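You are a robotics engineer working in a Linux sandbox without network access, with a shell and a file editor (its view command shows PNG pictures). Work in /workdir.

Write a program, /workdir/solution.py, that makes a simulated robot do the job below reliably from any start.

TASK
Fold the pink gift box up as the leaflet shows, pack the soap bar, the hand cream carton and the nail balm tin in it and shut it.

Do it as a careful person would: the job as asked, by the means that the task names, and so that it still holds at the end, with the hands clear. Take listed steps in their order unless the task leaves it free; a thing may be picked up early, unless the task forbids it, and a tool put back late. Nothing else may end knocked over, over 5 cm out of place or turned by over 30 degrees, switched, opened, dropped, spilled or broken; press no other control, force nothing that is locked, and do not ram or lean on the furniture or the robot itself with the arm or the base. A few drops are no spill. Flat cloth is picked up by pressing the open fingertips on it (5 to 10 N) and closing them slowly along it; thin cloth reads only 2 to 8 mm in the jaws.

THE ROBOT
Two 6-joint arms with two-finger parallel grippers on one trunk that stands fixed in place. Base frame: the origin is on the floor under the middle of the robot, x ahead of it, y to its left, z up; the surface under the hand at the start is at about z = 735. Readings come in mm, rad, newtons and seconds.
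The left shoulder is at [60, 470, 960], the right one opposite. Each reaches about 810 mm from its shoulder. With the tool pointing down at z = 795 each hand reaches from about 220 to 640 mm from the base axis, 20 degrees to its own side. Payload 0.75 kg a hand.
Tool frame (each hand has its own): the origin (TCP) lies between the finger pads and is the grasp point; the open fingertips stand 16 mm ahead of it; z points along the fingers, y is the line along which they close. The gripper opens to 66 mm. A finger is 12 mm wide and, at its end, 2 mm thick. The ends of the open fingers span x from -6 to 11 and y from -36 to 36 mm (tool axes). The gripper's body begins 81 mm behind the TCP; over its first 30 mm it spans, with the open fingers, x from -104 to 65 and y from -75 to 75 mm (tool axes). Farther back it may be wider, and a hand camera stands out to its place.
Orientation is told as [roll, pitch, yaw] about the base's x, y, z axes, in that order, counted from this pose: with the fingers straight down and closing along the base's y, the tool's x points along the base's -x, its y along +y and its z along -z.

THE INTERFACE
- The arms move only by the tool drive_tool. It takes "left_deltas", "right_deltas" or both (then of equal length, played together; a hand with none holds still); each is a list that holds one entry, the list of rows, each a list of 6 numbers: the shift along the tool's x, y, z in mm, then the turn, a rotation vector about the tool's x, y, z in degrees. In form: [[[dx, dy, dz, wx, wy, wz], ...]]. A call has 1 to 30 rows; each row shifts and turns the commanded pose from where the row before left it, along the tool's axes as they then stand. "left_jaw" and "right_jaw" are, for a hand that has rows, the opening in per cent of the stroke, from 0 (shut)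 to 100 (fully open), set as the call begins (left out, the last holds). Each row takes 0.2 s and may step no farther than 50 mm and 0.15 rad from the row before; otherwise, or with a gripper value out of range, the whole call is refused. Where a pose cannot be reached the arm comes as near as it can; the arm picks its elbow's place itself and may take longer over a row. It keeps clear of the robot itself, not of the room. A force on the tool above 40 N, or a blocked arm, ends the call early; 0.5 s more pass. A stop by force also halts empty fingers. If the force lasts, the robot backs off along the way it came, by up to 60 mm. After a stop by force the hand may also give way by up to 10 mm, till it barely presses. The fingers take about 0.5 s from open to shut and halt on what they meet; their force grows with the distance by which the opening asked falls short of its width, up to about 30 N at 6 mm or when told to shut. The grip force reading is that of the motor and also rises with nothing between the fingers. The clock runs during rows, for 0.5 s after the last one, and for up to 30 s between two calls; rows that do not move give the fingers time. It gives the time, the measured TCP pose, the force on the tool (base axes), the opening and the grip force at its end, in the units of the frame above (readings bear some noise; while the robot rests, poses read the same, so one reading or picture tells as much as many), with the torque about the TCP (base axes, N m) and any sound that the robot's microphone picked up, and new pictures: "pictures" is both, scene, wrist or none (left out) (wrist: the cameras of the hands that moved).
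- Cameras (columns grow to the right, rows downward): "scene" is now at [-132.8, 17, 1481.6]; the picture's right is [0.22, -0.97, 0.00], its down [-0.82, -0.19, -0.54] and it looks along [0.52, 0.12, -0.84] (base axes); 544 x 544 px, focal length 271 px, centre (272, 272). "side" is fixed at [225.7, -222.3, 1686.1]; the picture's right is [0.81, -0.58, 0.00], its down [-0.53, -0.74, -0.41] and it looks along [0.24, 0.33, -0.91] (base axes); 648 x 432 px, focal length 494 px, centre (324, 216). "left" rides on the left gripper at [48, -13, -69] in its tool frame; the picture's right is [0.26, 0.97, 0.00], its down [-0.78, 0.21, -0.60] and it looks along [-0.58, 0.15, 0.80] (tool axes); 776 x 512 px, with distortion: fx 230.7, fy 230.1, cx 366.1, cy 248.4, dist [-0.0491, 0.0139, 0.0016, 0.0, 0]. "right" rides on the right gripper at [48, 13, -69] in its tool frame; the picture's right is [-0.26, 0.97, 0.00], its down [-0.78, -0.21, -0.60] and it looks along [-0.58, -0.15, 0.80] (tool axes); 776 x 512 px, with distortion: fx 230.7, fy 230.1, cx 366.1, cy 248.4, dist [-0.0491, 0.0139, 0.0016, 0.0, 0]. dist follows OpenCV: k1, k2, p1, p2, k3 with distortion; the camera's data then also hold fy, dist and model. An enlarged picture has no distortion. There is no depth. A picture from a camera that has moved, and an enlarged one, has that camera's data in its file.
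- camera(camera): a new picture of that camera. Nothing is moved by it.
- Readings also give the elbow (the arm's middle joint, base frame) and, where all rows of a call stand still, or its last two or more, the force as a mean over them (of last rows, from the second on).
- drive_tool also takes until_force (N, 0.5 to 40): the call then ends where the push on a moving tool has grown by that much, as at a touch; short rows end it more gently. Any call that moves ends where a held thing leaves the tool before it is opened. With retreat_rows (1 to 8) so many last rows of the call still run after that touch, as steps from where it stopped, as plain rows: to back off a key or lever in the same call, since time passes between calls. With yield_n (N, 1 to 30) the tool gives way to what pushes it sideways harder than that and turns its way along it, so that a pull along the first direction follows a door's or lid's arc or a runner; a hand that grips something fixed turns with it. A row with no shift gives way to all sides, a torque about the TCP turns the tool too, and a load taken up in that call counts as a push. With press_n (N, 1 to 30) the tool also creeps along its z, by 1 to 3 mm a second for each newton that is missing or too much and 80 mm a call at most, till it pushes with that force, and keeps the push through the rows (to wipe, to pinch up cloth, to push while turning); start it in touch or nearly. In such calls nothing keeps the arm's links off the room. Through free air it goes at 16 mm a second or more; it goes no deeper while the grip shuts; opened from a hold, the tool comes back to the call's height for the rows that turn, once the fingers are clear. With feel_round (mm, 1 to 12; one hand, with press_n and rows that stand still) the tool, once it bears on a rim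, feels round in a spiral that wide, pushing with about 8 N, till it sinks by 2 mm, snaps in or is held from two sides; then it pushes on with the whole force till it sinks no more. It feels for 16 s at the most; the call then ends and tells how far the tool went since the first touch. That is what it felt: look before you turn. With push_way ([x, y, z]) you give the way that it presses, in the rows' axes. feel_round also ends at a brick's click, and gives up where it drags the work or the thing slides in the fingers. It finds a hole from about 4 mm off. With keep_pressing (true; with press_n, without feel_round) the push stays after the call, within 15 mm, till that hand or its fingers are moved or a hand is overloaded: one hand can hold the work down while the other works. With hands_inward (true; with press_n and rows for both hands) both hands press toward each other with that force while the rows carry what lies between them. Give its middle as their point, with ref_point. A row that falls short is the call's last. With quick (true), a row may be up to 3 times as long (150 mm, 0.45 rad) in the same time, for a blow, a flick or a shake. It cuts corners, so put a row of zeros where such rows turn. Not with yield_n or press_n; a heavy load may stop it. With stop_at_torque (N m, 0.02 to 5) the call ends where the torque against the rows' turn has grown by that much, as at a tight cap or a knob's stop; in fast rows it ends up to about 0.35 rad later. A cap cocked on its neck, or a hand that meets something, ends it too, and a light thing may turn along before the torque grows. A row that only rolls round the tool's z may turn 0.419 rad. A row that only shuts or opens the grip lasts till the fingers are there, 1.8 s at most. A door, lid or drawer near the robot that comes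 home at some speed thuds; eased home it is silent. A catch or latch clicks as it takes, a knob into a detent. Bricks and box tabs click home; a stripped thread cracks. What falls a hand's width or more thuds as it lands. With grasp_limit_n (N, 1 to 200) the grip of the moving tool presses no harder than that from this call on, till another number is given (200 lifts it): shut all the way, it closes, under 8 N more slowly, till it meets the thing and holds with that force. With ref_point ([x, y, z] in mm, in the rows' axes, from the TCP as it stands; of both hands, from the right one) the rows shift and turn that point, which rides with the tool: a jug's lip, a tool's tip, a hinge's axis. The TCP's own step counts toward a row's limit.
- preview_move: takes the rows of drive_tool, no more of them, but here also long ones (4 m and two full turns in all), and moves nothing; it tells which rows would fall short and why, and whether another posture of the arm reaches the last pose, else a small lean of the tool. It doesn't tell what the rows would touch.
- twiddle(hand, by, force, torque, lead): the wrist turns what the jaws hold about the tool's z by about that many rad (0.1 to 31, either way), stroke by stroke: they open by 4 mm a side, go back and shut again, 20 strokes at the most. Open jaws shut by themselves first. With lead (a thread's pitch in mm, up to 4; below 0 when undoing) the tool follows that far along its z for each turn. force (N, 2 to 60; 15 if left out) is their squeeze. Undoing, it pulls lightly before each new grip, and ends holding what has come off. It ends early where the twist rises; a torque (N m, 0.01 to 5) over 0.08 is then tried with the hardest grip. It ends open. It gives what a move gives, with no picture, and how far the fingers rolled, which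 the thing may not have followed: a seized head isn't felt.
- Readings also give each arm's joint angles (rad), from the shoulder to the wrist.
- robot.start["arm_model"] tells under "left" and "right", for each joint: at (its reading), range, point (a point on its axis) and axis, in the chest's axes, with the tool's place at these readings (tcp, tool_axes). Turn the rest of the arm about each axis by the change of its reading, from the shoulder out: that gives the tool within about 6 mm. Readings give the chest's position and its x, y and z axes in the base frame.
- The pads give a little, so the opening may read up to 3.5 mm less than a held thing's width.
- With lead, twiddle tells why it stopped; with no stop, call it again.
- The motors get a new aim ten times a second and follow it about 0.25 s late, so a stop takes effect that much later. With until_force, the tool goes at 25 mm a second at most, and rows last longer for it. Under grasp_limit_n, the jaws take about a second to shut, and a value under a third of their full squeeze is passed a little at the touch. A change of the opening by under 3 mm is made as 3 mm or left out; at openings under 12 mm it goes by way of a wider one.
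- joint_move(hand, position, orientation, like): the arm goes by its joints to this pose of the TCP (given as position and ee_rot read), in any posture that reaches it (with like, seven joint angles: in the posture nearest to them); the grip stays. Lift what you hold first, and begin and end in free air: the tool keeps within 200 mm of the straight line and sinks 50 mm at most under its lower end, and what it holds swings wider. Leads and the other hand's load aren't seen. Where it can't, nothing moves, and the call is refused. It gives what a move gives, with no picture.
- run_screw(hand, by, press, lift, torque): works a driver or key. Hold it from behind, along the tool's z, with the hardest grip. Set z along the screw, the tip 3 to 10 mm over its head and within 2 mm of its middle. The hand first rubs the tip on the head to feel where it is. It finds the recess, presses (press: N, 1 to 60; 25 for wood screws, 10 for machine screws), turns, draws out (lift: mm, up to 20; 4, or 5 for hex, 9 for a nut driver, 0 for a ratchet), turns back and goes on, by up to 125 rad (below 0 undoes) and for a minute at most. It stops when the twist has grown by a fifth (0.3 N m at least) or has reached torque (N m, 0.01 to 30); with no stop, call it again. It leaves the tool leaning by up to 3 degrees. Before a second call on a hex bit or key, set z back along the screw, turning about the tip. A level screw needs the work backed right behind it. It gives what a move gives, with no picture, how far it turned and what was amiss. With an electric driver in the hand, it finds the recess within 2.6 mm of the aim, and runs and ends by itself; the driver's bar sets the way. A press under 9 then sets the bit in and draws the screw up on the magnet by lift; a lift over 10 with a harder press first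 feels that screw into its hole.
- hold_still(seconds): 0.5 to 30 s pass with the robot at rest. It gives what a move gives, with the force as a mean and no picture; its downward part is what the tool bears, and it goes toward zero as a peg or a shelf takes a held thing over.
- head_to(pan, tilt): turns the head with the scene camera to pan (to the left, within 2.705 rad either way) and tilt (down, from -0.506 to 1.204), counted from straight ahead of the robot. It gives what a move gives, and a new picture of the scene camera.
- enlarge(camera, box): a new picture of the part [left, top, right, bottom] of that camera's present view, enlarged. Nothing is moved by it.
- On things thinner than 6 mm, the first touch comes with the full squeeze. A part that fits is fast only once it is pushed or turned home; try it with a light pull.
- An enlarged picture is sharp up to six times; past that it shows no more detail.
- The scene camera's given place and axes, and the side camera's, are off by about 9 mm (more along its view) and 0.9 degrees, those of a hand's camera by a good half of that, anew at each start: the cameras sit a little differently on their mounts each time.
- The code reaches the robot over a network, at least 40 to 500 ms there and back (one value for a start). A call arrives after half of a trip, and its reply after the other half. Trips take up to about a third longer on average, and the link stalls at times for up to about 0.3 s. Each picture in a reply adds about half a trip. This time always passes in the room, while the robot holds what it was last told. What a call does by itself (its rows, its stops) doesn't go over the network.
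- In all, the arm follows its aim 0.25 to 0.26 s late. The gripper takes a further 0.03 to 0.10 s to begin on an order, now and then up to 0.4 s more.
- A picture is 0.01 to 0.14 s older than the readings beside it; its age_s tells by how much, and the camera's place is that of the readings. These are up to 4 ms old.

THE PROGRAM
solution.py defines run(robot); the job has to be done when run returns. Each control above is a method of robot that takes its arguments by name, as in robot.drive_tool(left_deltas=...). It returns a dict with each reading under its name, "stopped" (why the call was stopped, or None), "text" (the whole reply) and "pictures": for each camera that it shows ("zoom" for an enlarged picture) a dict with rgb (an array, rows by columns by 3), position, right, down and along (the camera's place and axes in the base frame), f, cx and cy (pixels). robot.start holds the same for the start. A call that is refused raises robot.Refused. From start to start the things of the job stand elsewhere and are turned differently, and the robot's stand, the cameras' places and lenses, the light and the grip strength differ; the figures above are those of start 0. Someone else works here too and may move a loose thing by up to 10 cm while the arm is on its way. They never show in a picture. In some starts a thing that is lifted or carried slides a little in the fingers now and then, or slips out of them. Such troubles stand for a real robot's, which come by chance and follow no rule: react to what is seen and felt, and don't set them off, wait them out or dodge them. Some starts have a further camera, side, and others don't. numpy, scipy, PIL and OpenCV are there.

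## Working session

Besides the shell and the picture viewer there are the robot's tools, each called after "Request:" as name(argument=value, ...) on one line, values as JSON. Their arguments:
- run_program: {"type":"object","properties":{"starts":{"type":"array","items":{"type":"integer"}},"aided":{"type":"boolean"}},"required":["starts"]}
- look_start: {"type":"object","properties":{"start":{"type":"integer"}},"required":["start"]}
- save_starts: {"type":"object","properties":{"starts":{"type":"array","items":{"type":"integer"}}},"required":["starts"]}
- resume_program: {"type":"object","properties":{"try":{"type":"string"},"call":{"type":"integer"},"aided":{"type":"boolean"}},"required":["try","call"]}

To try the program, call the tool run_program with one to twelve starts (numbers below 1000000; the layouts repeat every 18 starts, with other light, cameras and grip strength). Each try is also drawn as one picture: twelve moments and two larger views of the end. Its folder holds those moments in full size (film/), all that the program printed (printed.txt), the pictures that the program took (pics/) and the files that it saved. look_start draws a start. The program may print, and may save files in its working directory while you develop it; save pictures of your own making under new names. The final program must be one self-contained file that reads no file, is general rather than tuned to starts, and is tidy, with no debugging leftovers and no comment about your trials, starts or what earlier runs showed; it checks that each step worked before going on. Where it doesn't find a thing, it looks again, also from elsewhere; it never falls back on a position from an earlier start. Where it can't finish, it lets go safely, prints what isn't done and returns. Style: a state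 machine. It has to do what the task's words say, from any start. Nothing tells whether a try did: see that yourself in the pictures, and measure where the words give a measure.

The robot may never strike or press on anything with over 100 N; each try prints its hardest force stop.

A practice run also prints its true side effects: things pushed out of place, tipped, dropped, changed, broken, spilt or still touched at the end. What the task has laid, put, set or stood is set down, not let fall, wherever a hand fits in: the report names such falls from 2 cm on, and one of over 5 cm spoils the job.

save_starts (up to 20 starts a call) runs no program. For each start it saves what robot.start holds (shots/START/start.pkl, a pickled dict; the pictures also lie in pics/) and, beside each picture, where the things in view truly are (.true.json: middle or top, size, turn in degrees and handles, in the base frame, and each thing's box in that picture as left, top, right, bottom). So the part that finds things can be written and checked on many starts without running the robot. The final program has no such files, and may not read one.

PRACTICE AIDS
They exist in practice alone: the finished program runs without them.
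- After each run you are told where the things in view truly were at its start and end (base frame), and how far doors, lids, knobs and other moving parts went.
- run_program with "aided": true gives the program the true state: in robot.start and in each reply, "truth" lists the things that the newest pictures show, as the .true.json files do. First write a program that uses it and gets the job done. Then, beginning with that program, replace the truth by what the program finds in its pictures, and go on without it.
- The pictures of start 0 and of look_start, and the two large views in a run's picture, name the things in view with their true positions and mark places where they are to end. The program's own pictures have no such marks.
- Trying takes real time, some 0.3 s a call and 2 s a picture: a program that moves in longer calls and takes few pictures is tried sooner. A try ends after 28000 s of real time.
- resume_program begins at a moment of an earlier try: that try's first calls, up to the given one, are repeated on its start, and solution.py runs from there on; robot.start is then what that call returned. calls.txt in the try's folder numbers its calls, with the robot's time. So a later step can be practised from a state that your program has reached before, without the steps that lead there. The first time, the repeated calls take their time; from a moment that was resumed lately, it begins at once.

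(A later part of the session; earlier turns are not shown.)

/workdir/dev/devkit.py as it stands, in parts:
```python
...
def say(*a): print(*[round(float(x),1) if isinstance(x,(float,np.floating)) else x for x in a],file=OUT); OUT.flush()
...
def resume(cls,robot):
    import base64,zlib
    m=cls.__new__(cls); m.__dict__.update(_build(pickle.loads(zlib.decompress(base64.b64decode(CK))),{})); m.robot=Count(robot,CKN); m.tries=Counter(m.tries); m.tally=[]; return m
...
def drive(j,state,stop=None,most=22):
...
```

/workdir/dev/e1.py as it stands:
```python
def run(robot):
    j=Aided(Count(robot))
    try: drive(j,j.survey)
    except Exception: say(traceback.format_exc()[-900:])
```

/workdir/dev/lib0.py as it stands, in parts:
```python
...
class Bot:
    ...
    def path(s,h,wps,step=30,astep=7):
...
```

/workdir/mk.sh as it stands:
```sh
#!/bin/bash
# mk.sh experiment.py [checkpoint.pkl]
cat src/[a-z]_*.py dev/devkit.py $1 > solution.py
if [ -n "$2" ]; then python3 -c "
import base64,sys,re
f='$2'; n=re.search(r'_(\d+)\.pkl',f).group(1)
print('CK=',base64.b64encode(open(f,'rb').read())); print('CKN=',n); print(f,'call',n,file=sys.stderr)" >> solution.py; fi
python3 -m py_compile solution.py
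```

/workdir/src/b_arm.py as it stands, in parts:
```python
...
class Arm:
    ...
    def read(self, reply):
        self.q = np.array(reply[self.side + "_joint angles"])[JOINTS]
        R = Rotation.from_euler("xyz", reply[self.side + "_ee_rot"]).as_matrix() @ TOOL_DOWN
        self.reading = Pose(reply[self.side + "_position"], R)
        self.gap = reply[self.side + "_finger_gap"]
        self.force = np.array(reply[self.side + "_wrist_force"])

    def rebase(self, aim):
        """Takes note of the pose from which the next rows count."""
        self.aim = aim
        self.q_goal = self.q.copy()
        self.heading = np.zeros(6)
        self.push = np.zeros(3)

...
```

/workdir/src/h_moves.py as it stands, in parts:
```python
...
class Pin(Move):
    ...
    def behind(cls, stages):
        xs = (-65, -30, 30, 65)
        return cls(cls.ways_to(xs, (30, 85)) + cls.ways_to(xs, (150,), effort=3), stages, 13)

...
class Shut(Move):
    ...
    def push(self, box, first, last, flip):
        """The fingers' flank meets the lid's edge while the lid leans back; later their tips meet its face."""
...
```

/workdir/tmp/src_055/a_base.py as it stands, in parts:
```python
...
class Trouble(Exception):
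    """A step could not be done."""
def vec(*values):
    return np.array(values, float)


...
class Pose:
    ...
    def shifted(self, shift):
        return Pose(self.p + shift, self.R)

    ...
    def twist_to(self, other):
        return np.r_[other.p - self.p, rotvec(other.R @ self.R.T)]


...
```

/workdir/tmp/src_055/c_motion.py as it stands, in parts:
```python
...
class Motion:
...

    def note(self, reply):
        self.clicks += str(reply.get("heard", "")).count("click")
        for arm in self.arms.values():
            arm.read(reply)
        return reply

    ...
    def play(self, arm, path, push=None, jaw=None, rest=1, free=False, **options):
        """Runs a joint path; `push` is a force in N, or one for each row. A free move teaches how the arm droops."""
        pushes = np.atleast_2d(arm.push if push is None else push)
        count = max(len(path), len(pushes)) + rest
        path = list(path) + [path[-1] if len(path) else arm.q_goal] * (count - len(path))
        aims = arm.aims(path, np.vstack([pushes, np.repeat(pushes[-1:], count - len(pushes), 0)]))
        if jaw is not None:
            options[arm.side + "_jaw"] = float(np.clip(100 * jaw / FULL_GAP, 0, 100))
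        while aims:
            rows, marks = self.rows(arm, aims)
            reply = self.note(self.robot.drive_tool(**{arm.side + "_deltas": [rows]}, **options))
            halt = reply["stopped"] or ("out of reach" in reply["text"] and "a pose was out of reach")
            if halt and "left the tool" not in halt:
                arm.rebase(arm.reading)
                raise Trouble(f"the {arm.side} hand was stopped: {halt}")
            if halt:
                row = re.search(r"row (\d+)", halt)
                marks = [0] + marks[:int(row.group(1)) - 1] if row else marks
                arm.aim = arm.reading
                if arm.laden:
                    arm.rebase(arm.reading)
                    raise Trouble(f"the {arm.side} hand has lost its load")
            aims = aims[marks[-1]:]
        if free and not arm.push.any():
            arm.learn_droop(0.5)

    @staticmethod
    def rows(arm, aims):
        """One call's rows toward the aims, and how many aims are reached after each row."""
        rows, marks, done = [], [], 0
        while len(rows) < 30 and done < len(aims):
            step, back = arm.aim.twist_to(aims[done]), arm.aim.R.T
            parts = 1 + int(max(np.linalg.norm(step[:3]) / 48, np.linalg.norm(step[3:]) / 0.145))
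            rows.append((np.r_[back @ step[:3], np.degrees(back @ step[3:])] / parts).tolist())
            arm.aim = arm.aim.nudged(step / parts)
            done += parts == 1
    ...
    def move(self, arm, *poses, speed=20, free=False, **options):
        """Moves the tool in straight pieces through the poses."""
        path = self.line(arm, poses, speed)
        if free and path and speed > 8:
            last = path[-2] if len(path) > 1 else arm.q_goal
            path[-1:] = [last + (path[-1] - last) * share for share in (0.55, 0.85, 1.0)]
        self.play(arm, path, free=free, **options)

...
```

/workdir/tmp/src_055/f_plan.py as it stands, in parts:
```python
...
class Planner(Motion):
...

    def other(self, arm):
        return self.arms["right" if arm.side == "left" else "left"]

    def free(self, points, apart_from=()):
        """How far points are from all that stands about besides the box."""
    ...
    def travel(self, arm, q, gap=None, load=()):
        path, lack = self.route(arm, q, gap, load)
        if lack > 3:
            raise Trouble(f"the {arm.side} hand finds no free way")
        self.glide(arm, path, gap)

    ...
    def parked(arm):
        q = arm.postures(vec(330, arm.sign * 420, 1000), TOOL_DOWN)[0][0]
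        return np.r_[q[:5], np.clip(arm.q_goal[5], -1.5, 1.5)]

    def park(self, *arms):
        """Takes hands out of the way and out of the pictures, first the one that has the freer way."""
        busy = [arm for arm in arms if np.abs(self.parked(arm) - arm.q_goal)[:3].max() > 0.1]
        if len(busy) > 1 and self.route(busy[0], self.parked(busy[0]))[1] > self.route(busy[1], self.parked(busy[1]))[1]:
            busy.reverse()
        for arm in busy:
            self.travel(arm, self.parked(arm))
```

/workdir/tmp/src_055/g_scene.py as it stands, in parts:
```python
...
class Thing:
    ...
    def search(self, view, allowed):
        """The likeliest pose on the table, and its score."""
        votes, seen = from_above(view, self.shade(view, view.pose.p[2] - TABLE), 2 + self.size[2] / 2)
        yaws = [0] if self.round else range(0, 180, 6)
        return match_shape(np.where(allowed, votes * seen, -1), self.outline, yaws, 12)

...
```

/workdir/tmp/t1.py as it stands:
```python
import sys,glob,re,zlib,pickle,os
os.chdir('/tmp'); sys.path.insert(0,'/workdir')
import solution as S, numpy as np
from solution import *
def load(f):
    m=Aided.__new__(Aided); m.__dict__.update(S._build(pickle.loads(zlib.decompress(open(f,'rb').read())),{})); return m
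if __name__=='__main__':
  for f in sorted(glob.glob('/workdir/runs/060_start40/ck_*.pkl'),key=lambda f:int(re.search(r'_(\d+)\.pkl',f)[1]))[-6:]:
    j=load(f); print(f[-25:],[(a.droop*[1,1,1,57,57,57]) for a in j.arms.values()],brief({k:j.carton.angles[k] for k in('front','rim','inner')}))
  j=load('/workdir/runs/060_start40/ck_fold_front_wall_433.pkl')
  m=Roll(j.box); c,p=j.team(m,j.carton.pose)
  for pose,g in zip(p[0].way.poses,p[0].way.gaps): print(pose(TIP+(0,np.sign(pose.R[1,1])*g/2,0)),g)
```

Request:
resume_program(try="060_start40", call=433, aided=true)

```text
start 40: the program ran to its end; ended at 1056 s after 3 calls; force stops 0; side effects: none; picture: runs/064_start40/film.png
truly, at the start (base frame, mm): pink gift box middle [326.0, 67.0, 736.0], turned -54.0 degrees; soap bar middle [514.0, -48.0, 750.0], turned -150.0 degrees; pink gift box inside top [327.0, 68.0, 737.0], turned -54.0 degrees; hand cream carton middle [452.0, -125.0, 750.0], turned -68.0 degrees; nail balm tin middle [551.0, -129.0, 749.0], turned -156.0 degrees; pink gift box right front ear middle [321.0, -74.0, 736.0], turned to 0.1 degrees (shut 90.0, open 0.0); gift goods tray middle [500.0, -103.0, 741.0], turned -156.0 degrees; pink gift box right side middle [391.0, -24.0, 736.0], turned to -0.1 degrees (shut 90.0, open 0.0); pink gift box back wall middle [396.0, 117.0, 736.0], turned to -0.0 degrees (shut 90.0, open 0.0); pink gift box left side middle [261.0, 158.0, 736.0], turned to 0.0 degrees (shut 90.0, open 0.0); pink gift box left back ear middle [330.0, 208.0, 736.0], turned to 0.0 degrees (shut 90.0, open 0.0); pink gift box front wall middle [256.0, 17.0, 736.0], turned to -0.0 degrees (shut 90.0, open 0.0); pink gift box right back ear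 middle [460.0, 26.0, 736.0], turned to 0.0 degrees (shut 90.0, open 0.0); pink gift box left front ear middle [191.0, 108.0, 736.0], turned to 0.0 degrees (shut 90.0, open 0.0); pink gift box lid middle [462.0, 165.0, 736.0], turned to 0.0 degrees (shut 90.0, open 0.0); pink gift box wall top middle [233.0, 1.0, 736.0], turned to 0.0 degrees (shut 90.0, open 0.0)
truly, at the end (base frame, mm): pink gift box middle [388.0, 74.0, 736.0], turned -60.0 degrees; soap bar middle [511.0, -52.0, 749.0], turned -147.0 degrees; pink gift box inside top [389.0, 74.0, 737.0], turned -60.0 degrees; hand cream carton middle [453.0, -132.0, 749.0], turned -65.0 degrees; nail balm tin middle [552.0, -132.0, 748.0], turned -153.0 degrees; pink gift box inner wall middle [294.0, 20.0, 796.0], turned to 1.5 degrees (shut 90.0, open 0.0); pink gift box wall top middle [299.0, 23.0, 769.0], turned to 42.7 degrees (shut 90.0, open 0.0); pink gift box right front ear middle [366.0, -7.0, 764.0], turned to 87.7 degrees (shut 90.0, open 0.0); pink gift box front wall middle [317.0, 33.0, 751.0], turned to 35.3 degrees (shut 90.0, open 0.0); pink gift box left front ear middle [305.0, 97.0, 766.0], turned to 85.4 degrees (shut 90.0, open 0.0); pink gift box right side middle [432.0, -3.0, 762.0], turned to 84.7 degrees (shut 90.0, open 0.0); pink gift box left side middle [343.0, 152.0, 762.0], turned to 81.2 degrees (shut 90.0, open 0.0); pink gift box right back ear middle [468.0, 50.0, 764.0], turned to 87.6 degrees (shut 90.0, open 0.0); pink gift box left back ear middle [407.0, 157.0, 766.0], turned to 86.9 degrees (shut 90.0, open 0.0); gift goods tray middle [499.0, -108.0, 739.0], turned -153.0 degrees; pink gift box back wall middle [462.0, 117.0, 736.0], turned to -0.0 degrees (shut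 90.0, open 0.0)
truly, parts that move: pink gift box right front ear turns from 90 (shut) to 0 (open) degrees: 0.1 at the start, 0.1 to 87.7 on the way, 87.7 at the end; pink gift box right side turns from 90 (shut) to 0 (open) degrees: -0.1 at the start, -0.1 to 84.7 on the way, 84.7 at the end; pink gift box back wall turns from 90 (shut) to 0 (open) degrees: -0 at the start, -0 to -0 on the way, -0 at the end; pink gift box left side turns from 90 (shut) to 0 (open) degrees: 0 at the start, 0 to 81.2 on the way, 81.2 at the end; pink gift box left back ear turns from 90 (shut) to 0 (open) degrees: 0 at the start, 0 to 86.9 on the way, 86.9 at the end; pink gift box front wall turns from 90 (shut) to 0 (open) degrees: -0 at the start, -0 to 35.3 on the way, 35.3 at the end; pink gift box right back ear turns from 90 (shut) to 0 (open) degrees: 0 at the start, 0 to 87.6 on the way, 87.6 at the end; pink gift box left front ear turns from 90 (shut) to 0 (open) degrees: 0 at the start, 0 to 85.4 on the way, 85.4 at the end
```

```bash
cd /workdir; d=$(ls -d runs/*_start40 | tail -1); echo $d; cat $d/out.txt | sed -E 's/ +/ /g' | cut -c1-600
```

```text
runs/064_start40
roll the front wall in costs 1.5
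 433 t=0 cpu=1 roll the front wall in right 0.6 {} [ 40 -139 56] [-0.3 0. ]
 433 t=0 cpu=1 hold the box down left 0.0 {} [-65 90 6] [0. 0.]
 433 t=0 cpu=1 hold the box down left 1.1 {} [-70 -56 60] [ 0.2 -0.1]
[ 34.4 -128.1 114.1] [-1.5 0.8 1.9]
[ 35.2 -130.5 75. ] [-1.5 0.8 1.9] [280.6 -37.2 792.9] [290.7 -27.3 819.8] [[-0.5 0.8 -0.1]
 [ 0.8 0.5 0.2]
 [ 0.2 0. -1. ]]
clock: 1055.6
left_position: [328.3, 417.7, 1005.8]
left_ee_rot: [-0.004, 0.004, -0.091]
left_wrist_force: [2.2, -0.1, 0.9]
left_wrist_torque: [0.01, -0.05, 0.01]
left_finger_gap: 30.4
left_gripper_force: 0.0
left_joint angles: [0.19, -0.262, 0.0, 2.033, 0.003, 1.374, 0.098]
left_elbow: [39.9, 473.9, 1265.1]
right_position: [290.7, -27.3, 819.8]
right_ee_rot: [0.039, 0.215, -0.983]
right_wrist_force: [-1.0, 0.5, 1.1]
right_wrist_torque: [-0.05, 0.02, 0.01]
right_finger_gap: 0.0
right_gripper_force: 25.9
right_joint angles: [1.019, 0.602, 0.0, 1.527, 0.23, 0.899, 1.871]
right_elbow: [174.9, -284.0, 1173.9]
right joints allow a turn about the tool's z of: [1.047, -4.887]
chest position: [0.0, 0.1, 960.0]
chest axes: [[1.0, 0.0, 0.0], [0.0, 1.0, 0.0], [0.0, 0.0, 1.0]]
head pan, tilt: [0.051, 0.92]
['stopped', 'text', 'clock', 'left_position', 'left_ee_rot', 'left_wrist_force', 'left_wrist_torque', 'left_finger_gap', 'left_gripper_force', 'left_joint angles', 'left_elbow', 'right_position', 'right_ee_rot', 'right_wrist_force', 'right_wrist_torque', 'right_finger_gap', 'right_gripper_force', 'right_joint angles', 'right_elbow', "right joints allow a turn about the tool's z of", 'chest position', 'chest axes', 'head pan, tilt', 'truth', 'pictures']
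free 41.1 [288.9 -34. 805.2]
~~~~~^^^^^^^^^^^^^^
 File "solution.py", line 2494, in perform
 raise RuntimeError
RuntimeError
```

```bash
cd /workdir && grep -h HALT runs/060_start40/out.txt | cut -c1-400; echo; grep -c HALT runs/060_start*/out.txt | tr '\n' ' '; for s in 36 37 39 40 46 51 52 56 60; do echo -n "$s: "; awk '/cpu=/{w=$4" "$5" "$6" "$7} /HALT/{printf "%s(%s %s) ",$2,w,$7}' runs/060_start$s/out.txt; echo; done; grep -l joint_move dev/* old/* tmp/*.py 2>/dev/null
cat > tmp/t2.py <<'E'
exec(open('/workdir/tmp/t1.py').read().split("if __name__")[0])
for s in (36,37,39,40,46,51,52,56,60):
  out=[]
  for f in sorted(glob.glob(f'/workdir/runs/060_start{s}/ck_*.pkl'),key=lambda f:int(re.search(r'_(\d+)\.pkl',f)[1])):
    j=load(f); n=re.search(r'_(\d+)\.pkl',f)[1]
    for a in j.arms.values():
        t=a.reading.twist_to(a.aim); r=np.degrees(np.linalg.norm(t[3:])); d=np.linalg.norm(a.droop[:3])
        if r>1.2 or d>7: out.append(f'{n}{a.side[0]}:{r:.1f}deg/{np.linalg.norm(t[:3]):.0f}mm/d{d:.0f}')
  print(s,*out)
E
python3 tmp/t2.py
```

```text
HALT 192 stopped in row 12 (left hand): the held thing left the tool; the commanded pose is now the measured one []
HALT 200 stopped in row 15 (left hand): the held thing left the tool; the commanded pose is now the measured one []
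HALT 422 stopped in row 3 (left hand): the held thing left the tool; the commanded pose is now the measured one []

runs/060_start36/out.txt:0 runs/060_start37/out.txt:2 runs/060_start39/out.txt:0 runs/060_start40/out.txt:3 runs/060_start43/out.txt:2 runs/060_start44/out.txt:0 runs/060_start46/out.txt:3 runs/060_start49/out.txt:0 runs/060_start51/out.txt:2 runs/060_start52/out.txt:10 runs/060_start56/out.txt:2 runs/060_start60/out.txt:1 36: 
37: 451(hold the box down (right) 876(pack the nail balm (right) 
39: 
40: 192(fold the right left (left) 200(fold the right left (left) 422(hold the box down (left) 
46: 315(raise the front wall (left) 371(hold the box down (right) 401(hold the box down (right) 
51: 109(fold the left left (left) 413(hold the box down (left) 
52: 101(fold the right left (left) 129(fold the right left (left) 240(fold the left left (left) 429(hold the box down (left) 469(hold the box down (right) 471(hold the box down (right) 640(fold the right wing (left) 648(fold the right wing (left) 656(fold the right wing (left) 768(fold the flap left (left) 
56: 391(hold the box down (right) 422(hold the box down (right) 
60: 431(hold the box down (right) 
36 338l:1.2deg/6mm/d2
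37 472l:2.9deg/11mm/d15 472l:2.9deg/11mm/d15 484l:2.5deg/12mm/d15 484l:2.5deg/12mm/d15 495l:2.6deg/12mm/d15 539l:2.6deg/11mm/d15 571l:2.7deg/13mm/d16 582l:2.8deg/12mm/d16 648l:2.7deg/12mm/d15 681l:3.0deg/11mm/d15 743l:2.9deg/9mm/d14 772l:2.9deg/9mm/d12 797l:2.8deg/10mm/d14 797l:2.8deg/10mm/d14 807l:2.8deg/10mm/d13 807l:2.8deg/10mm/d13 831l:2.7deg/10mm/d13 843l:2.8deg/10mm/d12 868l:2.8deg/9mm/d12 907l:2.6deg/9mm/d12 907l:2.6deg/9mm/d12 921l:2.6deg/9mm/d12 921l:2.6deg/9mm/d12 964l:2.8deg/10mm/d12 964l:2.8deg/10mm/d12 977l:2.9deg/8mm/d11 977l:2.9deg/8mm/d11 1013l:2.7deg/9mm/d11
39 258l:1.2deg/4mm/d1 258l:1.2deg/4mm/d1 352l:1.3deg/3mm/d4 352l:1.3deg/3mm/d4 375l:1.4deg/2mm/d2 401l:1.3deg/3mm/d2 439l:1.3deg/3mm/d1 439l:1.3deg/3mm/d1 452l:1.3deg/3mm/d1 452l:1.3deg/3mm/d1 510l:1.3deg/3mm/d2 606l:1.5deg/3mm/d3 639l:1.5deg/4mm/d5
40 433r:3.2deg/5mm/d3 470r:3.3deg/5mm/d2
46 342r:0.9deg/7mm/d7 354l:1.3deg/3mm/d2 354r:0.9deg/7mm/d7 381l:3.1deg/6mm/d4 381r:1.2deg/3mm/d4 422l:5.0deg/12mm/d32 422r:1.2deg/4mm/d3 422l:5.0deg/12mm/d32 422r:1.2deg/4mm/d3 434l:4.9deg/12mm/d33 434l:4.9deg/12mm/d33 470l:4.9deg/12mm/d35 481l:4.9deg/12mm/d31 513l:5.0deg/12mm/d31 585l:4.9deg/15mm/d40 596l:4.8deg/14mm/d34 628l:4.9deg/14mm/d36 665l:4.6deg/14mm/d22 665r:1.2deg/4mm/d3 690l:4.9deg/14mm/d22 690r:1.2deg/4mm/d3 690l:4.9deg/14mm/d22 690r:1.2deg/4mm/d3 700l:5.0deg/16mm/d35 700r:1.2deg/4mm/d3 700l:5.0deg/16mm/d35 700r:1.2deg/4mm/d3 723l:5.0deg/16mm/d35 723r:1.4deg/3mm/d5 747l:5.0deg/16mm/d35 772l:5.0deg/16mm/d35 772l:5.0deg/16mm/d35 785l:4.9deg/16mm/d33 785l:4.9deg/16mm/d33
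51 304r:1.4deg/7mm/d5 314r:1.4deg/7mm/d5 423r:4.3deg/6mm/d5 513r:4.0deg/5mm/d7
52 301r:1.3deg/6mm/d3 311r:1.3deg/5mm/d3 354l:0.3deg/6mm/d7 364l:0.4deg/7mm/d8 386l:0.6deg/7mm/d8 386l:0.6deg/7mm/d8 398l:0.5deg/7mm/d8 408l:0.3deg/8mm/d9 440r:4.2deg/2mm/d2 450r:4.2deg/2mm/d2 491l:1.6deg/7mm/d8 520l:1.4deg/4mm/d9 520l:1.4deg/4mm/d9 532l:1.9deg/7mm/d8 532l:1.9deg/7mm/d8 586l:1.5deg/8mm/d10 617l:1.7deg/8mm/d9
56 330l:1.3deg/5mm/d4 374l:1.2deg/5mm/d3 402l:3.5deg/4mm/d2 444l:5.4deg/8mm/d33 444l:5.4deg/8mm/d33 456l:5.4deg/8mm/d31 456l:5.4deg/8mm/d31 501l:5.4deg/10mm/d27 534l:5.1deg/9mm/d33 545l:5.5deg/9mm/d30 606l:5.1deg/10mm/d37 638l:5.2deg/10mm/d36 668l:5.1deg/11mm/d33 698l:4.9deg/11mm/d32 728l:5.0deg/11mm/d31 764l:5.1deg/11mm/d33
60 441l:2.9deg/5mm/d2 481l:2.6deg/4mm/d7 481l:2.6deg/4mm/d7 494l:2.8deg/5mm/d7 494l:2.8deg/5mm/d7 540l:2.5deg/5mm/d8 550l:2.7deg/6mm/d9 583l:2.5deg/5mm/d9 651l:2.4deg/5mm/d7 683l:2.9deg/5mm/d9 732l:2.6deg/5mm/d7 756l:2.5deg/4mm/d6 756l:2.5deg/4mm/d6 766l:2.8deg/3mm/d6 766l:2.8deg/3mm/d6 791l:2.8deg/3mm/d6 803l:2.5deg/4mm/d6 828l:2.5deg/4mm/d6 852l:2.6deg/4mm/d6 852l:2.6deg/4mm/d6 865l:2.7deg/4mm/d6 865l:2.7deg/4mm/d6
```

```bash
cd /workdir && python3 - <<'E'
import sys
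sys.path.insert(0,'dev'); from sub import sub
sub('src/c_motion.py','''            if halt and "left the tool" not in halt:
                arm.rebase(arm.reading)
                raise Trouble(f"the {arm.side} hand was stopped: {halt}")
            if halt:
                row = re.search(r"row (\\d+)", halt)
                marks = [0] + marks[:int(row.group(1)) - 1] if row else marks
                arm.aim = arm.reading
                if arm.laden:
                    arm.rebase(arm.reading)
                    raise Trouble(f"the {arm.side} hand has lost its load")
            aims = aims[marks[-1]:]
''','''            if reply["stopped"]:
                self.recover_aims(self.other(arm))
            if halt and (arm.laden or "left the tool" not in halt):
                arm.rebase(arm.aim)
                raise Trouble(f"the {arm.side} hand was stopped: {halt}")
            if halt and (row := re.search(r"row (\\d+)", halt)):
                marks = [0] + marks[:int(row.group(1)) - 1]
            aims = aims[marks[-1]:]
''')
sub('src/c_motion.py','''    @staticmethod
    def rows(arm, aims):''','''    def recover_aims(self, idle):
        """A stop sets the commands of both arms to their readings; the idle one is sent back to its own, to keep pressing."""
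        aim = idle.aim
        for arm in self.arms.values():
            arm.aim = arm.reading
        self.note(self.robot.drive_tool(**{idle.side + "_deltas": [self.rows(idle, [aim])[0]]}))

    @staticmethod
    def rows(arm, aims):''')
sub('src/f_plan.py','''    def other(self, arm):
        return self.arms["right" if arm.side == "left" else "left"]

''','')
sub('src/c_motion.py','''    def note(self, reply):''','''    def other(self, arm):
        return self.arms["right" if arm.side == "left" else "left"]

    def note(self, reply):''')
E
grep -h "out of reach\|HALT" runs/*/out.txt runs/*/printed.txt | sed -E 's/[0-9.-]+/N/g' | cut -c1-330 | sort | uniq -c | sort -rn | head -12; grep -n "rebase" src/*
```

```text
     31 HALT N stopped in row N (right hand): the held thing left the tool; the commanded pose is now the measured one []
     20 HALT N stopped in row N (left hand): the held thing left the tool; the commanded pose is now the measured one []
     12 HALT N stopped in row N (left hand): the force on the tool passed its limit at N N (the readings are from after the stop); the commanded pose is now the measured one []
      8 HALT stopped in row N (left hand): the force on the tool passed its limit at N N (the readings are from after the stop); the commanded pose is now the measured one []
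      6 HALT stopped in row N (right hand): the force on the tool passed its limit at N N (the readings are from after the stop); the commanded pose is now the measured one []
      4 HALT stopped in row N (right hand): the held thing left the tool; the commanded pose is now the measured one []
      3 HALT N stopped in row N (right hand): the force on the tool passed its limit at N N (the readings are from after the stop); the commanded pose is now the measured one []
      1 TROUBLE N the left hand was stopped: a pose was out of reach
      1 HALT None ["right hand out of reach, approached as far as the arm can: row N (row N: the arm would meet the robot's body; short by N mm and N rad)"]
      1 HALT None ["right hand out of reach, approached as far as the arm can: row N (row N: the arm can't take that pose from this posture; short by N mm and N rad)"]
      1 HALT N None ["left hand out of reach, approached as far as the arm can: row N (row N: the arm can't take that pose from this posture; short by N mm and N rad)"]
src/b_arm.py:33:        self.rebase(self.reading)
src/b_arm.py:42:    def rebase(self, aim):
src/c_motion.py:60:                arm.rebase(arm.aim)
```

```bash
cd /workdir && python3 - <<'E'
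import sys,re
sys.path.insert(0,'dev'); from sub import sub
s=open('src/c_motion.py').read()
a=s.index('        while aims:\n'); b=s.index('        if free and not arm.push.any()')
s=s[:a]+'''        idle = self.other(arm)
        while aims:
            idle_aim, (rows, marks) = idle.aim, self.rows(arm, aims)
            reply = self.drive(arm, rows, **options)
            halt = reply["stopped"] or ("out of reach" in reply["text"] and "a pose was out of reach")
            if halt and (arm.laden or "left the tool" not in halt):
                arm.come_to_rest()
                raise Trouble(f"the {arm.side} hand was stopped: {halt}")
            if halt:
                row = re.search(r"row (\\d+)", halt)
                marks = [0] + marks[:int(row.group(1)) - 1] if row else marks
                self.drive(idle, self.rows(idle, [idle_aim])[0])
            aims = aims[marks[-1]:]
'''+s[b:]
a=s.index('    def recover_aims'); b=s.index('    @staticmethod\n    def rows')
s=s[:a]+'''    def drive(self, arm, rows, **options):
        """One call of the robot. A stop makes the next rows of both arms count from their readings."""
        reply = self.note(self.robot.drive_tool(**{arm.side + "_deltas": [rows]}, **options))
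        if reply["stopped"]:
            for each in self.arms.values():
                each.aim = each.reading
        return reply

'''+s[b:]
open('src/c_motion.py','w').write(s)
sub('src/b_arm.py','        self.rebase(self.reading)\n','        self.aim = self.reading  # the commanded pose, from which the next rows count\n        self.come_to_rest()\n')
sub('src/b_arm.py','''    def rebase(self, aim):
        """Takes note of the pose from which the next rows count."""
        self.aim = aim
''','''    def come_to_rest(self):
''')
sub('src/f_plan.py','''            self.travel(arm, self.parked(arm))
''','''            self.travel(arm, self.parked(arm))
            if np.linalg.norm(arm.reading.twist_to(arm.aim)[3:]) > 0.035:  # a free hand never lags this far behind its command
                arm.aim, arm.droop = arm.reading, np.zeros(6)
''')
E
cat > dev/e7.py <<'E'
def run(robot):
    j=resume(Aided,robot)
    a=j.arms['left']; start=a.aim
    rows=j.rows(a,[a.aim.shifted(vec(420,0,60))])[0]; r=j.drive(a,rows); say(len(rows),a.aim.p,a.reading.p)
    r=j.drive(a,[[0]*6]); say(a.aim.p,a.reading.p)
    r=j.drive(a,j.rows(a,[a.aim.shifted(vec(-200,0,0))])[0]); say(a.aim.p,a.reading.p,a.reading.twist_to(a.aim)[3:]*57)
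    r=j.drive(a,j.rows(a,[start])[0]); say(a.aim.p,a.reading.p)
    for a in j.arms.values(): a.aim,a.droop=a.reading,np.zeros(6)
    try: drive(j,j.fold_front_wall,'fold_back_wall')
    except Exception: say(traceback.format_exc()[-100:])
E
./mk.sh dev/e7.py runs/060_start40/ck_fold_front_wall_433.pkl
```

```text
runs/060_start40/ck_fold_front_wall_433.pkl call 433
```

Request:
resume_program(try="060_start40", call=433, aided=true)

```text
start 40: the program ran to its end; ended at 1130 s after 41 calls; force stops 0; side effects: none; picture: runs/065_start40/film.png
truly, at the start (base frame, mm): pink gift box middle [326.0, 67.0, 736.0], turned -54.0 degrees; soap bar middle [514.0, -48.0, 750.0], turned -150.0 degrees; pink gift box inside top [327.0, 68.0, 737.0], turned -54.0 degrees; hand cream carton middle [452.0, -125.0, 750.0], turned -68.0 degrees; nail balm tin middle [551.0, -129.0, 749.0], turned -156.0 degrees; pink gift box right front ear middle [321.0, -74.0, 736.0], turned to 0.1 degrees (shut 90.0, open 0.0); gift goods tray middle [500.0, -103.0, 741.0], turned -156.0 degrees; pink gift box right side middle [391.0, -24.0, 736.0], turned to -0.1 degrees (shut 90.0, open 0.0); pink gift box back wall middle [396.0, 117.0, 736.0], turned to -0.0 degrees (shut 90.0, open 0.0); pink gift box left side middle [261.0, 158.0, 736.0], turned to 0.0 degrees (shut 90.0, open 0.0); pink gift box left back ear middle [330.0, 208.0, 736.0], turned to 0.0 degrees (shut 90.0, open 0.0); pink gift box front wall middle [256.0, 17.0, 736.0], turned to -0.0 degrees (shut 90.0, open 0.0); pink gift box right back ear middle [460.0, 26.0, 736.0], turned to 0.0 degrees (shut 90.0, open 0.0); pink gift box left front ear middle [191.0, 108.0, 736.0],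 turned to 0.0 degrees (shut 90.0, open 0.0); pink gift box lid middle [462.0, 165.0, 736.0], turned to 0.0 degrees (shut 90.0, open 0.0); pink gift box wall top middle [233.0, 1.0, 736.0], turned to 0.0 degrees (shut 90.0, open 0.0)
truly, at the end (base frame, mm): pink gift box middle [387.0, 74.0, 736.0], turned -60.0 degrees; soap bar middle [511.0, -52.0, 749.0], turned -147.0 degrees; pink gift box inside top [388.0, 74.0, 737.0], turned -60.0 degrees; hand cream carton middle [453.0, -132.0, 749.0], turned -65.0 degrees; nail balm tin middle [552.0, -132.0, 748.0], turned -153.0 degrees; pink gift box left lid wing middle [486.0, 247.0, 736.0], turned to 0.4 degrees (shut 90.0, open 0.0); pink gift box left side middle [345.0, 148.0, 762.0], turned to 90.6 degrees (shut 90.0, open 0.0); pink gift box left back ear middle [409.0, 153.0, 761.0], turned to 86.9 degrees (shut 90.0, open 0.0); gift box leaflet middle [669.0, 375.0, 868.0], turned -61.0 degrees; pink gift box left front ear middle [309.0, 94.0, 761.0], turned to 89.6 degrees (shut 90.0, open 0.0); pink gift box back wall middle [462.0, 116.0, 736.0], turned to -0.0 degrees (shut 90.0, open 0.0); pink gift box lid middle [533.0, 156.0, 736.0], turned to 0.1 degrees (shut 90.0, open 0.0); pink gift box wall top middle [337.0, 45.0, 788.0], turned to 87.6 degrees (shut 90.0, open 0.0); pink gift box lid flap middle [601.0, 195.0, 736.0], turned to 0.2 degrees (shut 90.0, open 0.0); pink gift box inner wall middle [339.0, 47.0, 763.0], turned to 91.6 degrees (shut 90.0, open 0.0); pink gift box front wall middle [335.0, 44.0, 762.0], turned to 89.5 degrees (shut 90.0, open 0.0)
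truly, parts that move: pink gift box right front ear turns from 90 (shut) to 0 (open) degrees: 0.1 at the start, 0.1 to 94.9 on the way, 89.6 at the end; pink gift box right side turns from 90 (shut) to 0 (open) degrees: -0.1 at the start, -0.1 to 90.3 on the way, 90.2 at the end; pink gift box back wall turns from 90 (shut) to 0 (open) degrees: -0 at the start, -0.1 to 1.3 on the way, -0 at the end; pink gift box left side turns from 90 (shut) to 0 (open) degrees: 0 at the start, 0 to 90.6 on the way, 90.6 at the end; pink gift box left back ear turns from 90 (shut) to 0 (open) degrees: 0 at the start, 0 to 86.9 on the way, 86.9 at the end; pink gift box front wall turns from 90 (shut) to 0 (open) degrees: -0 at the start, -0 to 90.5 on the way, 89.5 at the end; pink gift box right back ear turns from 90 (shut) to 0 (open) degrees: 0 at the start, 0 to 87.6 on the way, 87.6 at the end; pink gift box left front ear turns from 90 (shut) to 0 (open) degrees: 0 at the start, 0 to 98 on the way, 89.6 at the end
```

```bash
cd /workdir; d=$(ls -d runs/*_start40 | tail -1); echo $d; cat $d/out.txt | sed -E 's/ +/ /g' | cut -c1-400
```

```text
runs/065_start40
HALT 434 None ['left hand out of reach, approached as far as the arm can: row 6 (row 6: the arm is stretched; short by 18.0 mm and 0.0 rad)']
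9 [ 748.4 417.7 1068.5] [ 589.9 417.8 1042.4]
[ 748.4 417.7 1068.5] [ 590.7 417.8 1042.3]
[ 548.4 417.7 1068.5] [ 391.6 418.9 1041.2] [ 0.9 -0.5 -0.1]
[ 328.4 417.7 1008.5] [169.9 415.7 987.2]
roll the front wall in costs 1.5
 437 t=1053 cpu=1 roll the front wall in right 0.6 {} [ 40 -139 56] [-0.3 0. ]
 437 t=1053 cpu=1 hold the box down left 0.0 {} [-65 90 6] [0. 0.]
 437 t=1053 cpu=1 hold the box down left 1.1 {} [-70 -56 60] [ 0.2 -0.1]
FORCE 455 left [-5.4 5.4 31.2]
FORCE 456 left [-3.8 3.9 32.4]
 pinched gap 6.1 F [-0.9 2.9 0. ]
SOUND 466 click, click
 -> moved [ 0. -0.2 -0.3] 0.84 fro=90 rim=90 inn=90 lef=90 rig=90 | err [-0.1 0.9 -0.1] 
END 474 1125.2 6.6
```

```bash
cd /workdir && python3 - <<'E'
import sys,re
sys.path.insert(0,'dev'); from sub import sub
sub('src/b_arm.py','        self.aim = self.reading  # the commanded pose, from which the next rows count\n        self.come_to_rest()\n','        self.come_to_rest()\n')
sub('src/b_arm.py','''    def come_to_rest(self):
''','''    def come_to_rest(self):
        """Forgets the last move. `aim` is the commanded pose, from which the next rows count."""
        self.aim = self.reading
''')
sub('src/h_moves.py','effort=3), stages, 13)','effort=3), stages, 11)')
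E
./mk.sh dev/e1.py
```

```text
(no output)
```

Request:
run_program(starts=[41,47,50,53,55,58,61,62,63,66,67,69], aided=true)

```text
start 41: the program ran to its end; ended at 2277 s after 940 calls; force stops 0; side effects: none; picture: runs/066_start41/film.png
truly, at the start (base frame, mm): pink gift box middle [344.0, 34.0, 736.0], turned -71.0 degrees; soap bar middle [568.0, -235.0, 749.0], turned 152.0 degrees; pink gift box inside top [345.0, 34.0, 737.0], turned -71.0 degrees; hand cream carton middle [470.0, -223.0, 749.0], turned -126.0 degrees; nail balm tin middle [517.0, -309.0, 748.0], turned 146.0 degrees; pink gift box back wall middle [425.0, 62.0, 736.0], turned to -0.0 degrees (shut 90.0, open 0.0); pink gift box front wall middle [263.0, 6.0, 736.0], turned to -0.0 degrees (shut 90.0, open 0.0); gift goods tray middle [513.0, -252.0, 739.0], turned 146.0 degrees; pink gift box left side middle [307.0, 140.0, 736.0], turned to -0.0 degrees (shut 90.0, open 0.0); pink gift box wall top middle [236.0, -4.0, 736.0], turned to -0.0 degrees (shut 90.0, open 0.0); pink gift box left back ear middle [387.0, 167.0, 736.0], turned to 0.0 degrees (shut 90.0, open 0.0); pink gift box right side middle [380.0, -72.0, 736.0], turned to -0.0 degrees (shut 90.0, open 0.0); pink gift box left front ear middle [225.0, 111.0, 736.0], turned to -0.0 degrees (shut 90.0, open 0.0); pink gift box right back ear middle [460.0, -44.0, 736.0], turned to 0.0 degrees (shut 90.0, open 0.0); pink gift box inner wall middle [209.0, -13.0, 736.0], turned to -0.0 degrees (shut 90.0, open 0.0); pink gift box right front ear middle [298.0, -100.0, 736.0], turned to -0.0 degrees (shut 90.0, open 0.0)
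truly, at the end (base frame, mm): pink gift box middle [336.0, 39.0, 736.0], turned -44.0 degrees; soap bar middle [307.0, 71.0, 747.0], turned -44.0 degrees; pink gift box inside top [336.0, 40.0, 737.0], turned -44.0 degrees; hand cream carton middle [346.0, 33.0, 747.0], turned -134.0 degrees; nail balm tin middle [375.0, 4.0, 746.0], turned -19.0 degrees; gift goods tray middle [514.0, -251.0, 739.0], turned 146.0 degrees; pink gift box left back ear middle [333.0, 121.0, 762.0], turned to 89.5 degrees (shut 90.0, open 0.0); pink gift box left lid wing middle [279.0, 97.0, 768.0], turned to 94.9 degrees (shut 90.0, open 0.0); pink gift box left side middle [274.0, 99.0, 762.0], turned to 89.4 degrees (shut 90.0, open 0.0); pink gift box back wall middle [378.0, 83.0, 762.0], turned to 87.7 degrees (shut 90.0, open 0.0); pink gift box lid middle [339.0, 43.0, 787.0], turned to 92.8 degrees (shut 90.0, open 0.0); pink gift box right front ear middle [337.0, -42.0, 762.0], turned to 89.6 degrees (shut 90.0, open 0.0)
truly, parts that move: pink gift box back wall turns from 90 (shut) to 0 (open) degrees: -0 at the start, -4 to 90.5 on the way, 87.7 at the end; pink gift box front wall turns from 90 (shut) to 0 (open) degrees: -0 at the start, -0 to 90.5 on the way, 89.5 at the end; pink gift box left side turns from 90 (shut) to 0 (open) degrees: -0 at the start, -0 to 148.7 on the way, 89.4 at the end; pink gift box wall top turns from 90 (shut) to 0 (open) degrees: -0 at the start, -0 to 102.6 on the way, 87.7 at the end; pink gift box left back ear turns from 90 (shut) to 0 (open) degrees: 0 at the start, -27.2 to 147.3 on the way, 89.5 at the end; pink gift box right side turns from 90 (shut) to 0 (open) degrees: -0 at the start, -0 to 149.8 on the way, 89.4 at the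 end; pink gift box left front ear turns from 90 (shut) to 0 (open) degrees: -0 at the start, -27.2 to 149.1 on the way, 89.6 at the end; pink gift box right back ear turns from 90 (shut) to 0 (open) degrees: 0 at the start, -27.7 to 148.6 on the way, 89.5 at the end

start 47: the program ran to its end; ended at 1068 s after 468 calls; force stops 0; side effects: none; picture: runs/066_start47/film.png
truly, at the start (base frame, mm): pink gift box middle [337.0, 142.0, 736.0], turned -26.0 degrees; soap bar middle [591.0, -142.0, 749.0], turned 114.0 degrees; pink gift box inside top [338.0, 144.0, 737.0], turned -26.0 degrees; hand cream carton middle [521.0, -73.0, 749.0], turned -164.0 degrees; nail balm tin middle [506.0, -171.0, 748.0], turned 108.0 degrees; pink gift box left side middle [236.0, 191.0, 736.0], turned to -0.0 degrees (shut 90.0, open 0.0); pink gift box back wall middle [374.0, 220.0, 736.0], turned to -0.0 degrees (shut 90.0, open 0.0); pink gift box front wall middle [300.0, 65.0, 736.0], turned to -0.0 degrees (shut 90.0, open 0.0); pink gift box left back ear middle [274.0, 268.0, 736.0], turned to 0.0 degrees (shut 90.0, open 0.0); pink gift box left front ear middle [199.0, 113.0, 736.0], turned to -0.0 degrees (shut 90.0, open 0.0); pink gift box wall top middle [287.0, 40.0, 736.0], turned to -0.0 degrees (shut 90.0, open 0.0); pink gift box right side middle [438.0, 94.0, 736.0], turned to -0.0 degrees (shut 90.0, open 0.0); pink gift box inner wall middle [275.0, 15.0, 736.0], turned to -0.0 degrees (shut 90.0, open 0.0); pink gift box lid middle [410.0, 293.0, 736.0], turned to -0.0 degrees (shut 90.0, open 0.0); pink gift box right back ear middle [475.0, 170.0, 736.0], turned to 0.0 degrees (shut 90.0, open 0.0); pink gift box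 right front ear middle [400.0, 16.0, 736.0], turned to -0.0 degrees (shut 90.0, open 0.0)
truly, at the end (base frame, mm): pink gift box middle [319.0, 41.0, 736.0], turned -11.0 degrees; soap bar middle [591.0, -142.0, 749.0], turned 114.0 degrees; pink gift box inside top [319.0, 42.0, 737.0], turned -11.0 degrees; hand cream carton middle [521.0, -73.0, 749.0], turned -164.0 degrees; nail balm tin middle [506.0, -171.0, 748.0], turned 108.0 degrees; pink gift box lid flap middle [357.0, 247.0, 846.0], turned to 0.6 degrees (shut 90.0, open 0.0); pink gift box left lid wing middle [246.0, 206.0, 802.0], turned to 0.1 degrees (shut 90.0, open 0.0); pink gift box lid middle [346.0, 185.0, 800.0], turned to -0.5 degrees (shut 90.0, open 0.0); pink gift box right lid wing middle [446.0, 169.0, 802.0], turned to 0.3 degrees (shut 90.0, open 0.0); gift box leaflet middle [655.0, 396.0, 868.0], turned -45.0 degrees; pink gift box back wall middle [333.0, 120.0, 752.0], turned to 36.5 degrees (shut 90.0, open 0.0); pink gift box left back ear middle [272.0, 109.0, 762.0], turned to 87.1 degrees (shut 90.0, open 0.0); pink gift box right back ear middle [387.0, 88.0, 762.0], turned to 87.1 degrees (shut 90.0, open 0.0); gift goods tray middle [537.0, -122.0, 739.0], turned 108.0 degrees; pink gift box left side middle [234.0, 57.0, 762.0], turned to 90.0 degrees (shut 90.0, open 0.0)
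truly, parts that move: pink gift box left side turns from 90 (shut) to 0 (open) degrees: -0 at the start, -0 to 150.3 on the way, 90 at the end; pink gift box back wall turns from 90 (shut) to 0 (open) degrees: -0 at the start, -1.4 to 81 on the way, 36.5 at the end; pink gift box front wall turns from 90 (shut) to 0 (open) degrees: -0 at the start, -3.7 to 90.5 on the way, 89.5 at the end; pink gift box left back ear turns from 90 (shut) to 0 (open) degrees: 0 at the start, -28.6 to 147.8 on the way, 87.1 at the end; pink gift box left front ear turns from 90 (shut) to 0 (open) degrees: -0 at the start, -28.7 to 148 on the way, 89.6 at the end; pink gift box wall top turns from 90 (shut) to 0 (open) degrees: -0 at the start, -0.2 to 101.5 on the way, 88.9 at the end; pink gift box right side turns from 90 (shut) to 0 (open) degrees: -0 at the start, -0 to 148.1 on the way, 90 at the end; pink gift box inner wall turns from 90 (shut) to 0 (open) degrees: -0 at the start, -0 to 95.2 on the way, 90.3 at the end

start 50: the program ran to its end; ended at 1821 s after 831 calls; force stops 1, the hardest at 40 N; side effects: none; picture: runs/066_start50/film.png
truly, at the start (base frame, mm): pink gift box middle [280.0, -9.0, 736.0], turned -104.0 degrees; soap bar middle [442.0, -280.0, 749.0], turned 176.0 degrees; pink gift box inside top [281.0, -9.0, 737.0], turned -104.0 degrees; hand cream carton middle [348.0, -310.0, 749.0], turned -102.0 degrees; nail balm tin middle [427.0, -369.0, 748.0], turned 170.0 degrees; pink gift box right side middle [253.0, -117.0, 736.0], turned to -0.0 degrees (shut 90.0, open 0.0); pink gift box back wall middle [363.0, -29.0, 736.0], turned to -0.0 degrees (shut 90.0, open 0.0); pink gift box right back ear middle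 [336.0, -137.0, 736.0], turned to 0.0 degrees (shut 90.0, open 0.0); pink gift box front wall middle [197.0, 12.0, 736.0], turned to -0.0 degrees (shut 90.0, open 0.0); pink gift box right front ear middle [169.0, -96.0, 736.0], turned to -0.0 degrees (shut 90.0, open 0.0); pink gift box wall top middle [169.0, 19.0, 736.0], turned to -0.0 degrees (shut 90.0, open 0.0); pink gift box left side middle [307.0, 100.0, 736.0], turned to -0.0 degrees (shut 90.0, open 0.0); pink gift box inner wall middle [142.0, 25.0, 736.0], turned to -0.0 degrees (shut 90.0, open 0.0); pink gift box lid middle [443.0, -49.0, 736.0], turned to -0.0 degrees (shut 90.0, open 0.0); pink gift box right lid wing middle [422.0, -148.0, 736.0], turned to 0.0 degrees (shut 90.0, open 0.0); pink gift box left back ear middle [389.0, 80.0, 736.0], turned to 0.0 degrees (shut 90.0, open 0.0)
truly, at the end (base frame, mm): pink gift box middle [310.0, -18.0, 736.0], turned -139.0 degrees; soap bar middle [282.0, -45.0, 747.0], turned -141.0 degrees; pink gift box inside top [311.0, -19.0, 737.0], turned -139.0 degrees; hand cream carton middle [323.0, -16.0, 747.0], turned 130.0 degrees; nail balm tin middle [354.0, 10.0, 746.0], turned -108.0 degrees; gift goods tray middle [399.0, -318.0, 739.0], turned 170.0 degrees; pink gift box right back ear middle [304.0, -100.0, 762.0], turned to 89.5 degrees (shut 90.0, open 0.0); pink gift box right lid wing middle [251.0, -73.0, 768.0], turned to 95.9 degrees (shut 90.0, open 0.0); pink gift box left front ear middle [316.0, 62.0, 762.0], turned to 89.6 degrees (shut 90.0, open 0.0); pink gift box right side middle [245.0, -75.0, 762.0], turned to 89.4 degrees (shut 90.0, open 0.0); pink gift box back wall middle [350.0, -64.0, 762.0], turned to 87.7 degrees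 (shut 90.0, open 0.0)
truly, parts that move: pink gift box right side turns from 90 (shut) to 0 (open) degrees: -0 at the start, -0 to 147 on the way, 89.4 at the end; pink gift box back wall turns from 90 (shut) to 0 (open) degrees: -0 at the start, -5.8 to 90.5 on the way, 87.7 at the end; pink gift box right back ear turns from 90 (shut) to 0 (open) degrees: 0 at the start, -22.3 to 147.1 on the way, 89.5 at the end; pink gift box front wall turns from 90 (shut) to 0 (open) degrees: -0 at the start, -0 to 89.7 on the way, 89.5 at the end; pink gift box right front ear turns from 90 (shut) to 0 (open) degrees: -0 at the start, -22.4 to 148.6 on the way, 89.6 at the end; pink gift box wall top turns from 90 (shut) to 0 (open) degrees: -0 at the start, -0 to 99.7 on the way, 87.5 at the end; pink gift box left side turns from 90 (shut) to 0 (open) degrees: -0 at the start, -0 to 147.9 on the way, 89.4 at the end; pink gift box inner wall turns from 90 (shut) to 0 (open) degrees: -0 at the start, -0 to 104 on the way, 91.7 at the end

start 53: the program ran to its end; ended at 2218 s after 987 calls; force stops 0; side effects: none; picture: runs/066_start53/film.png
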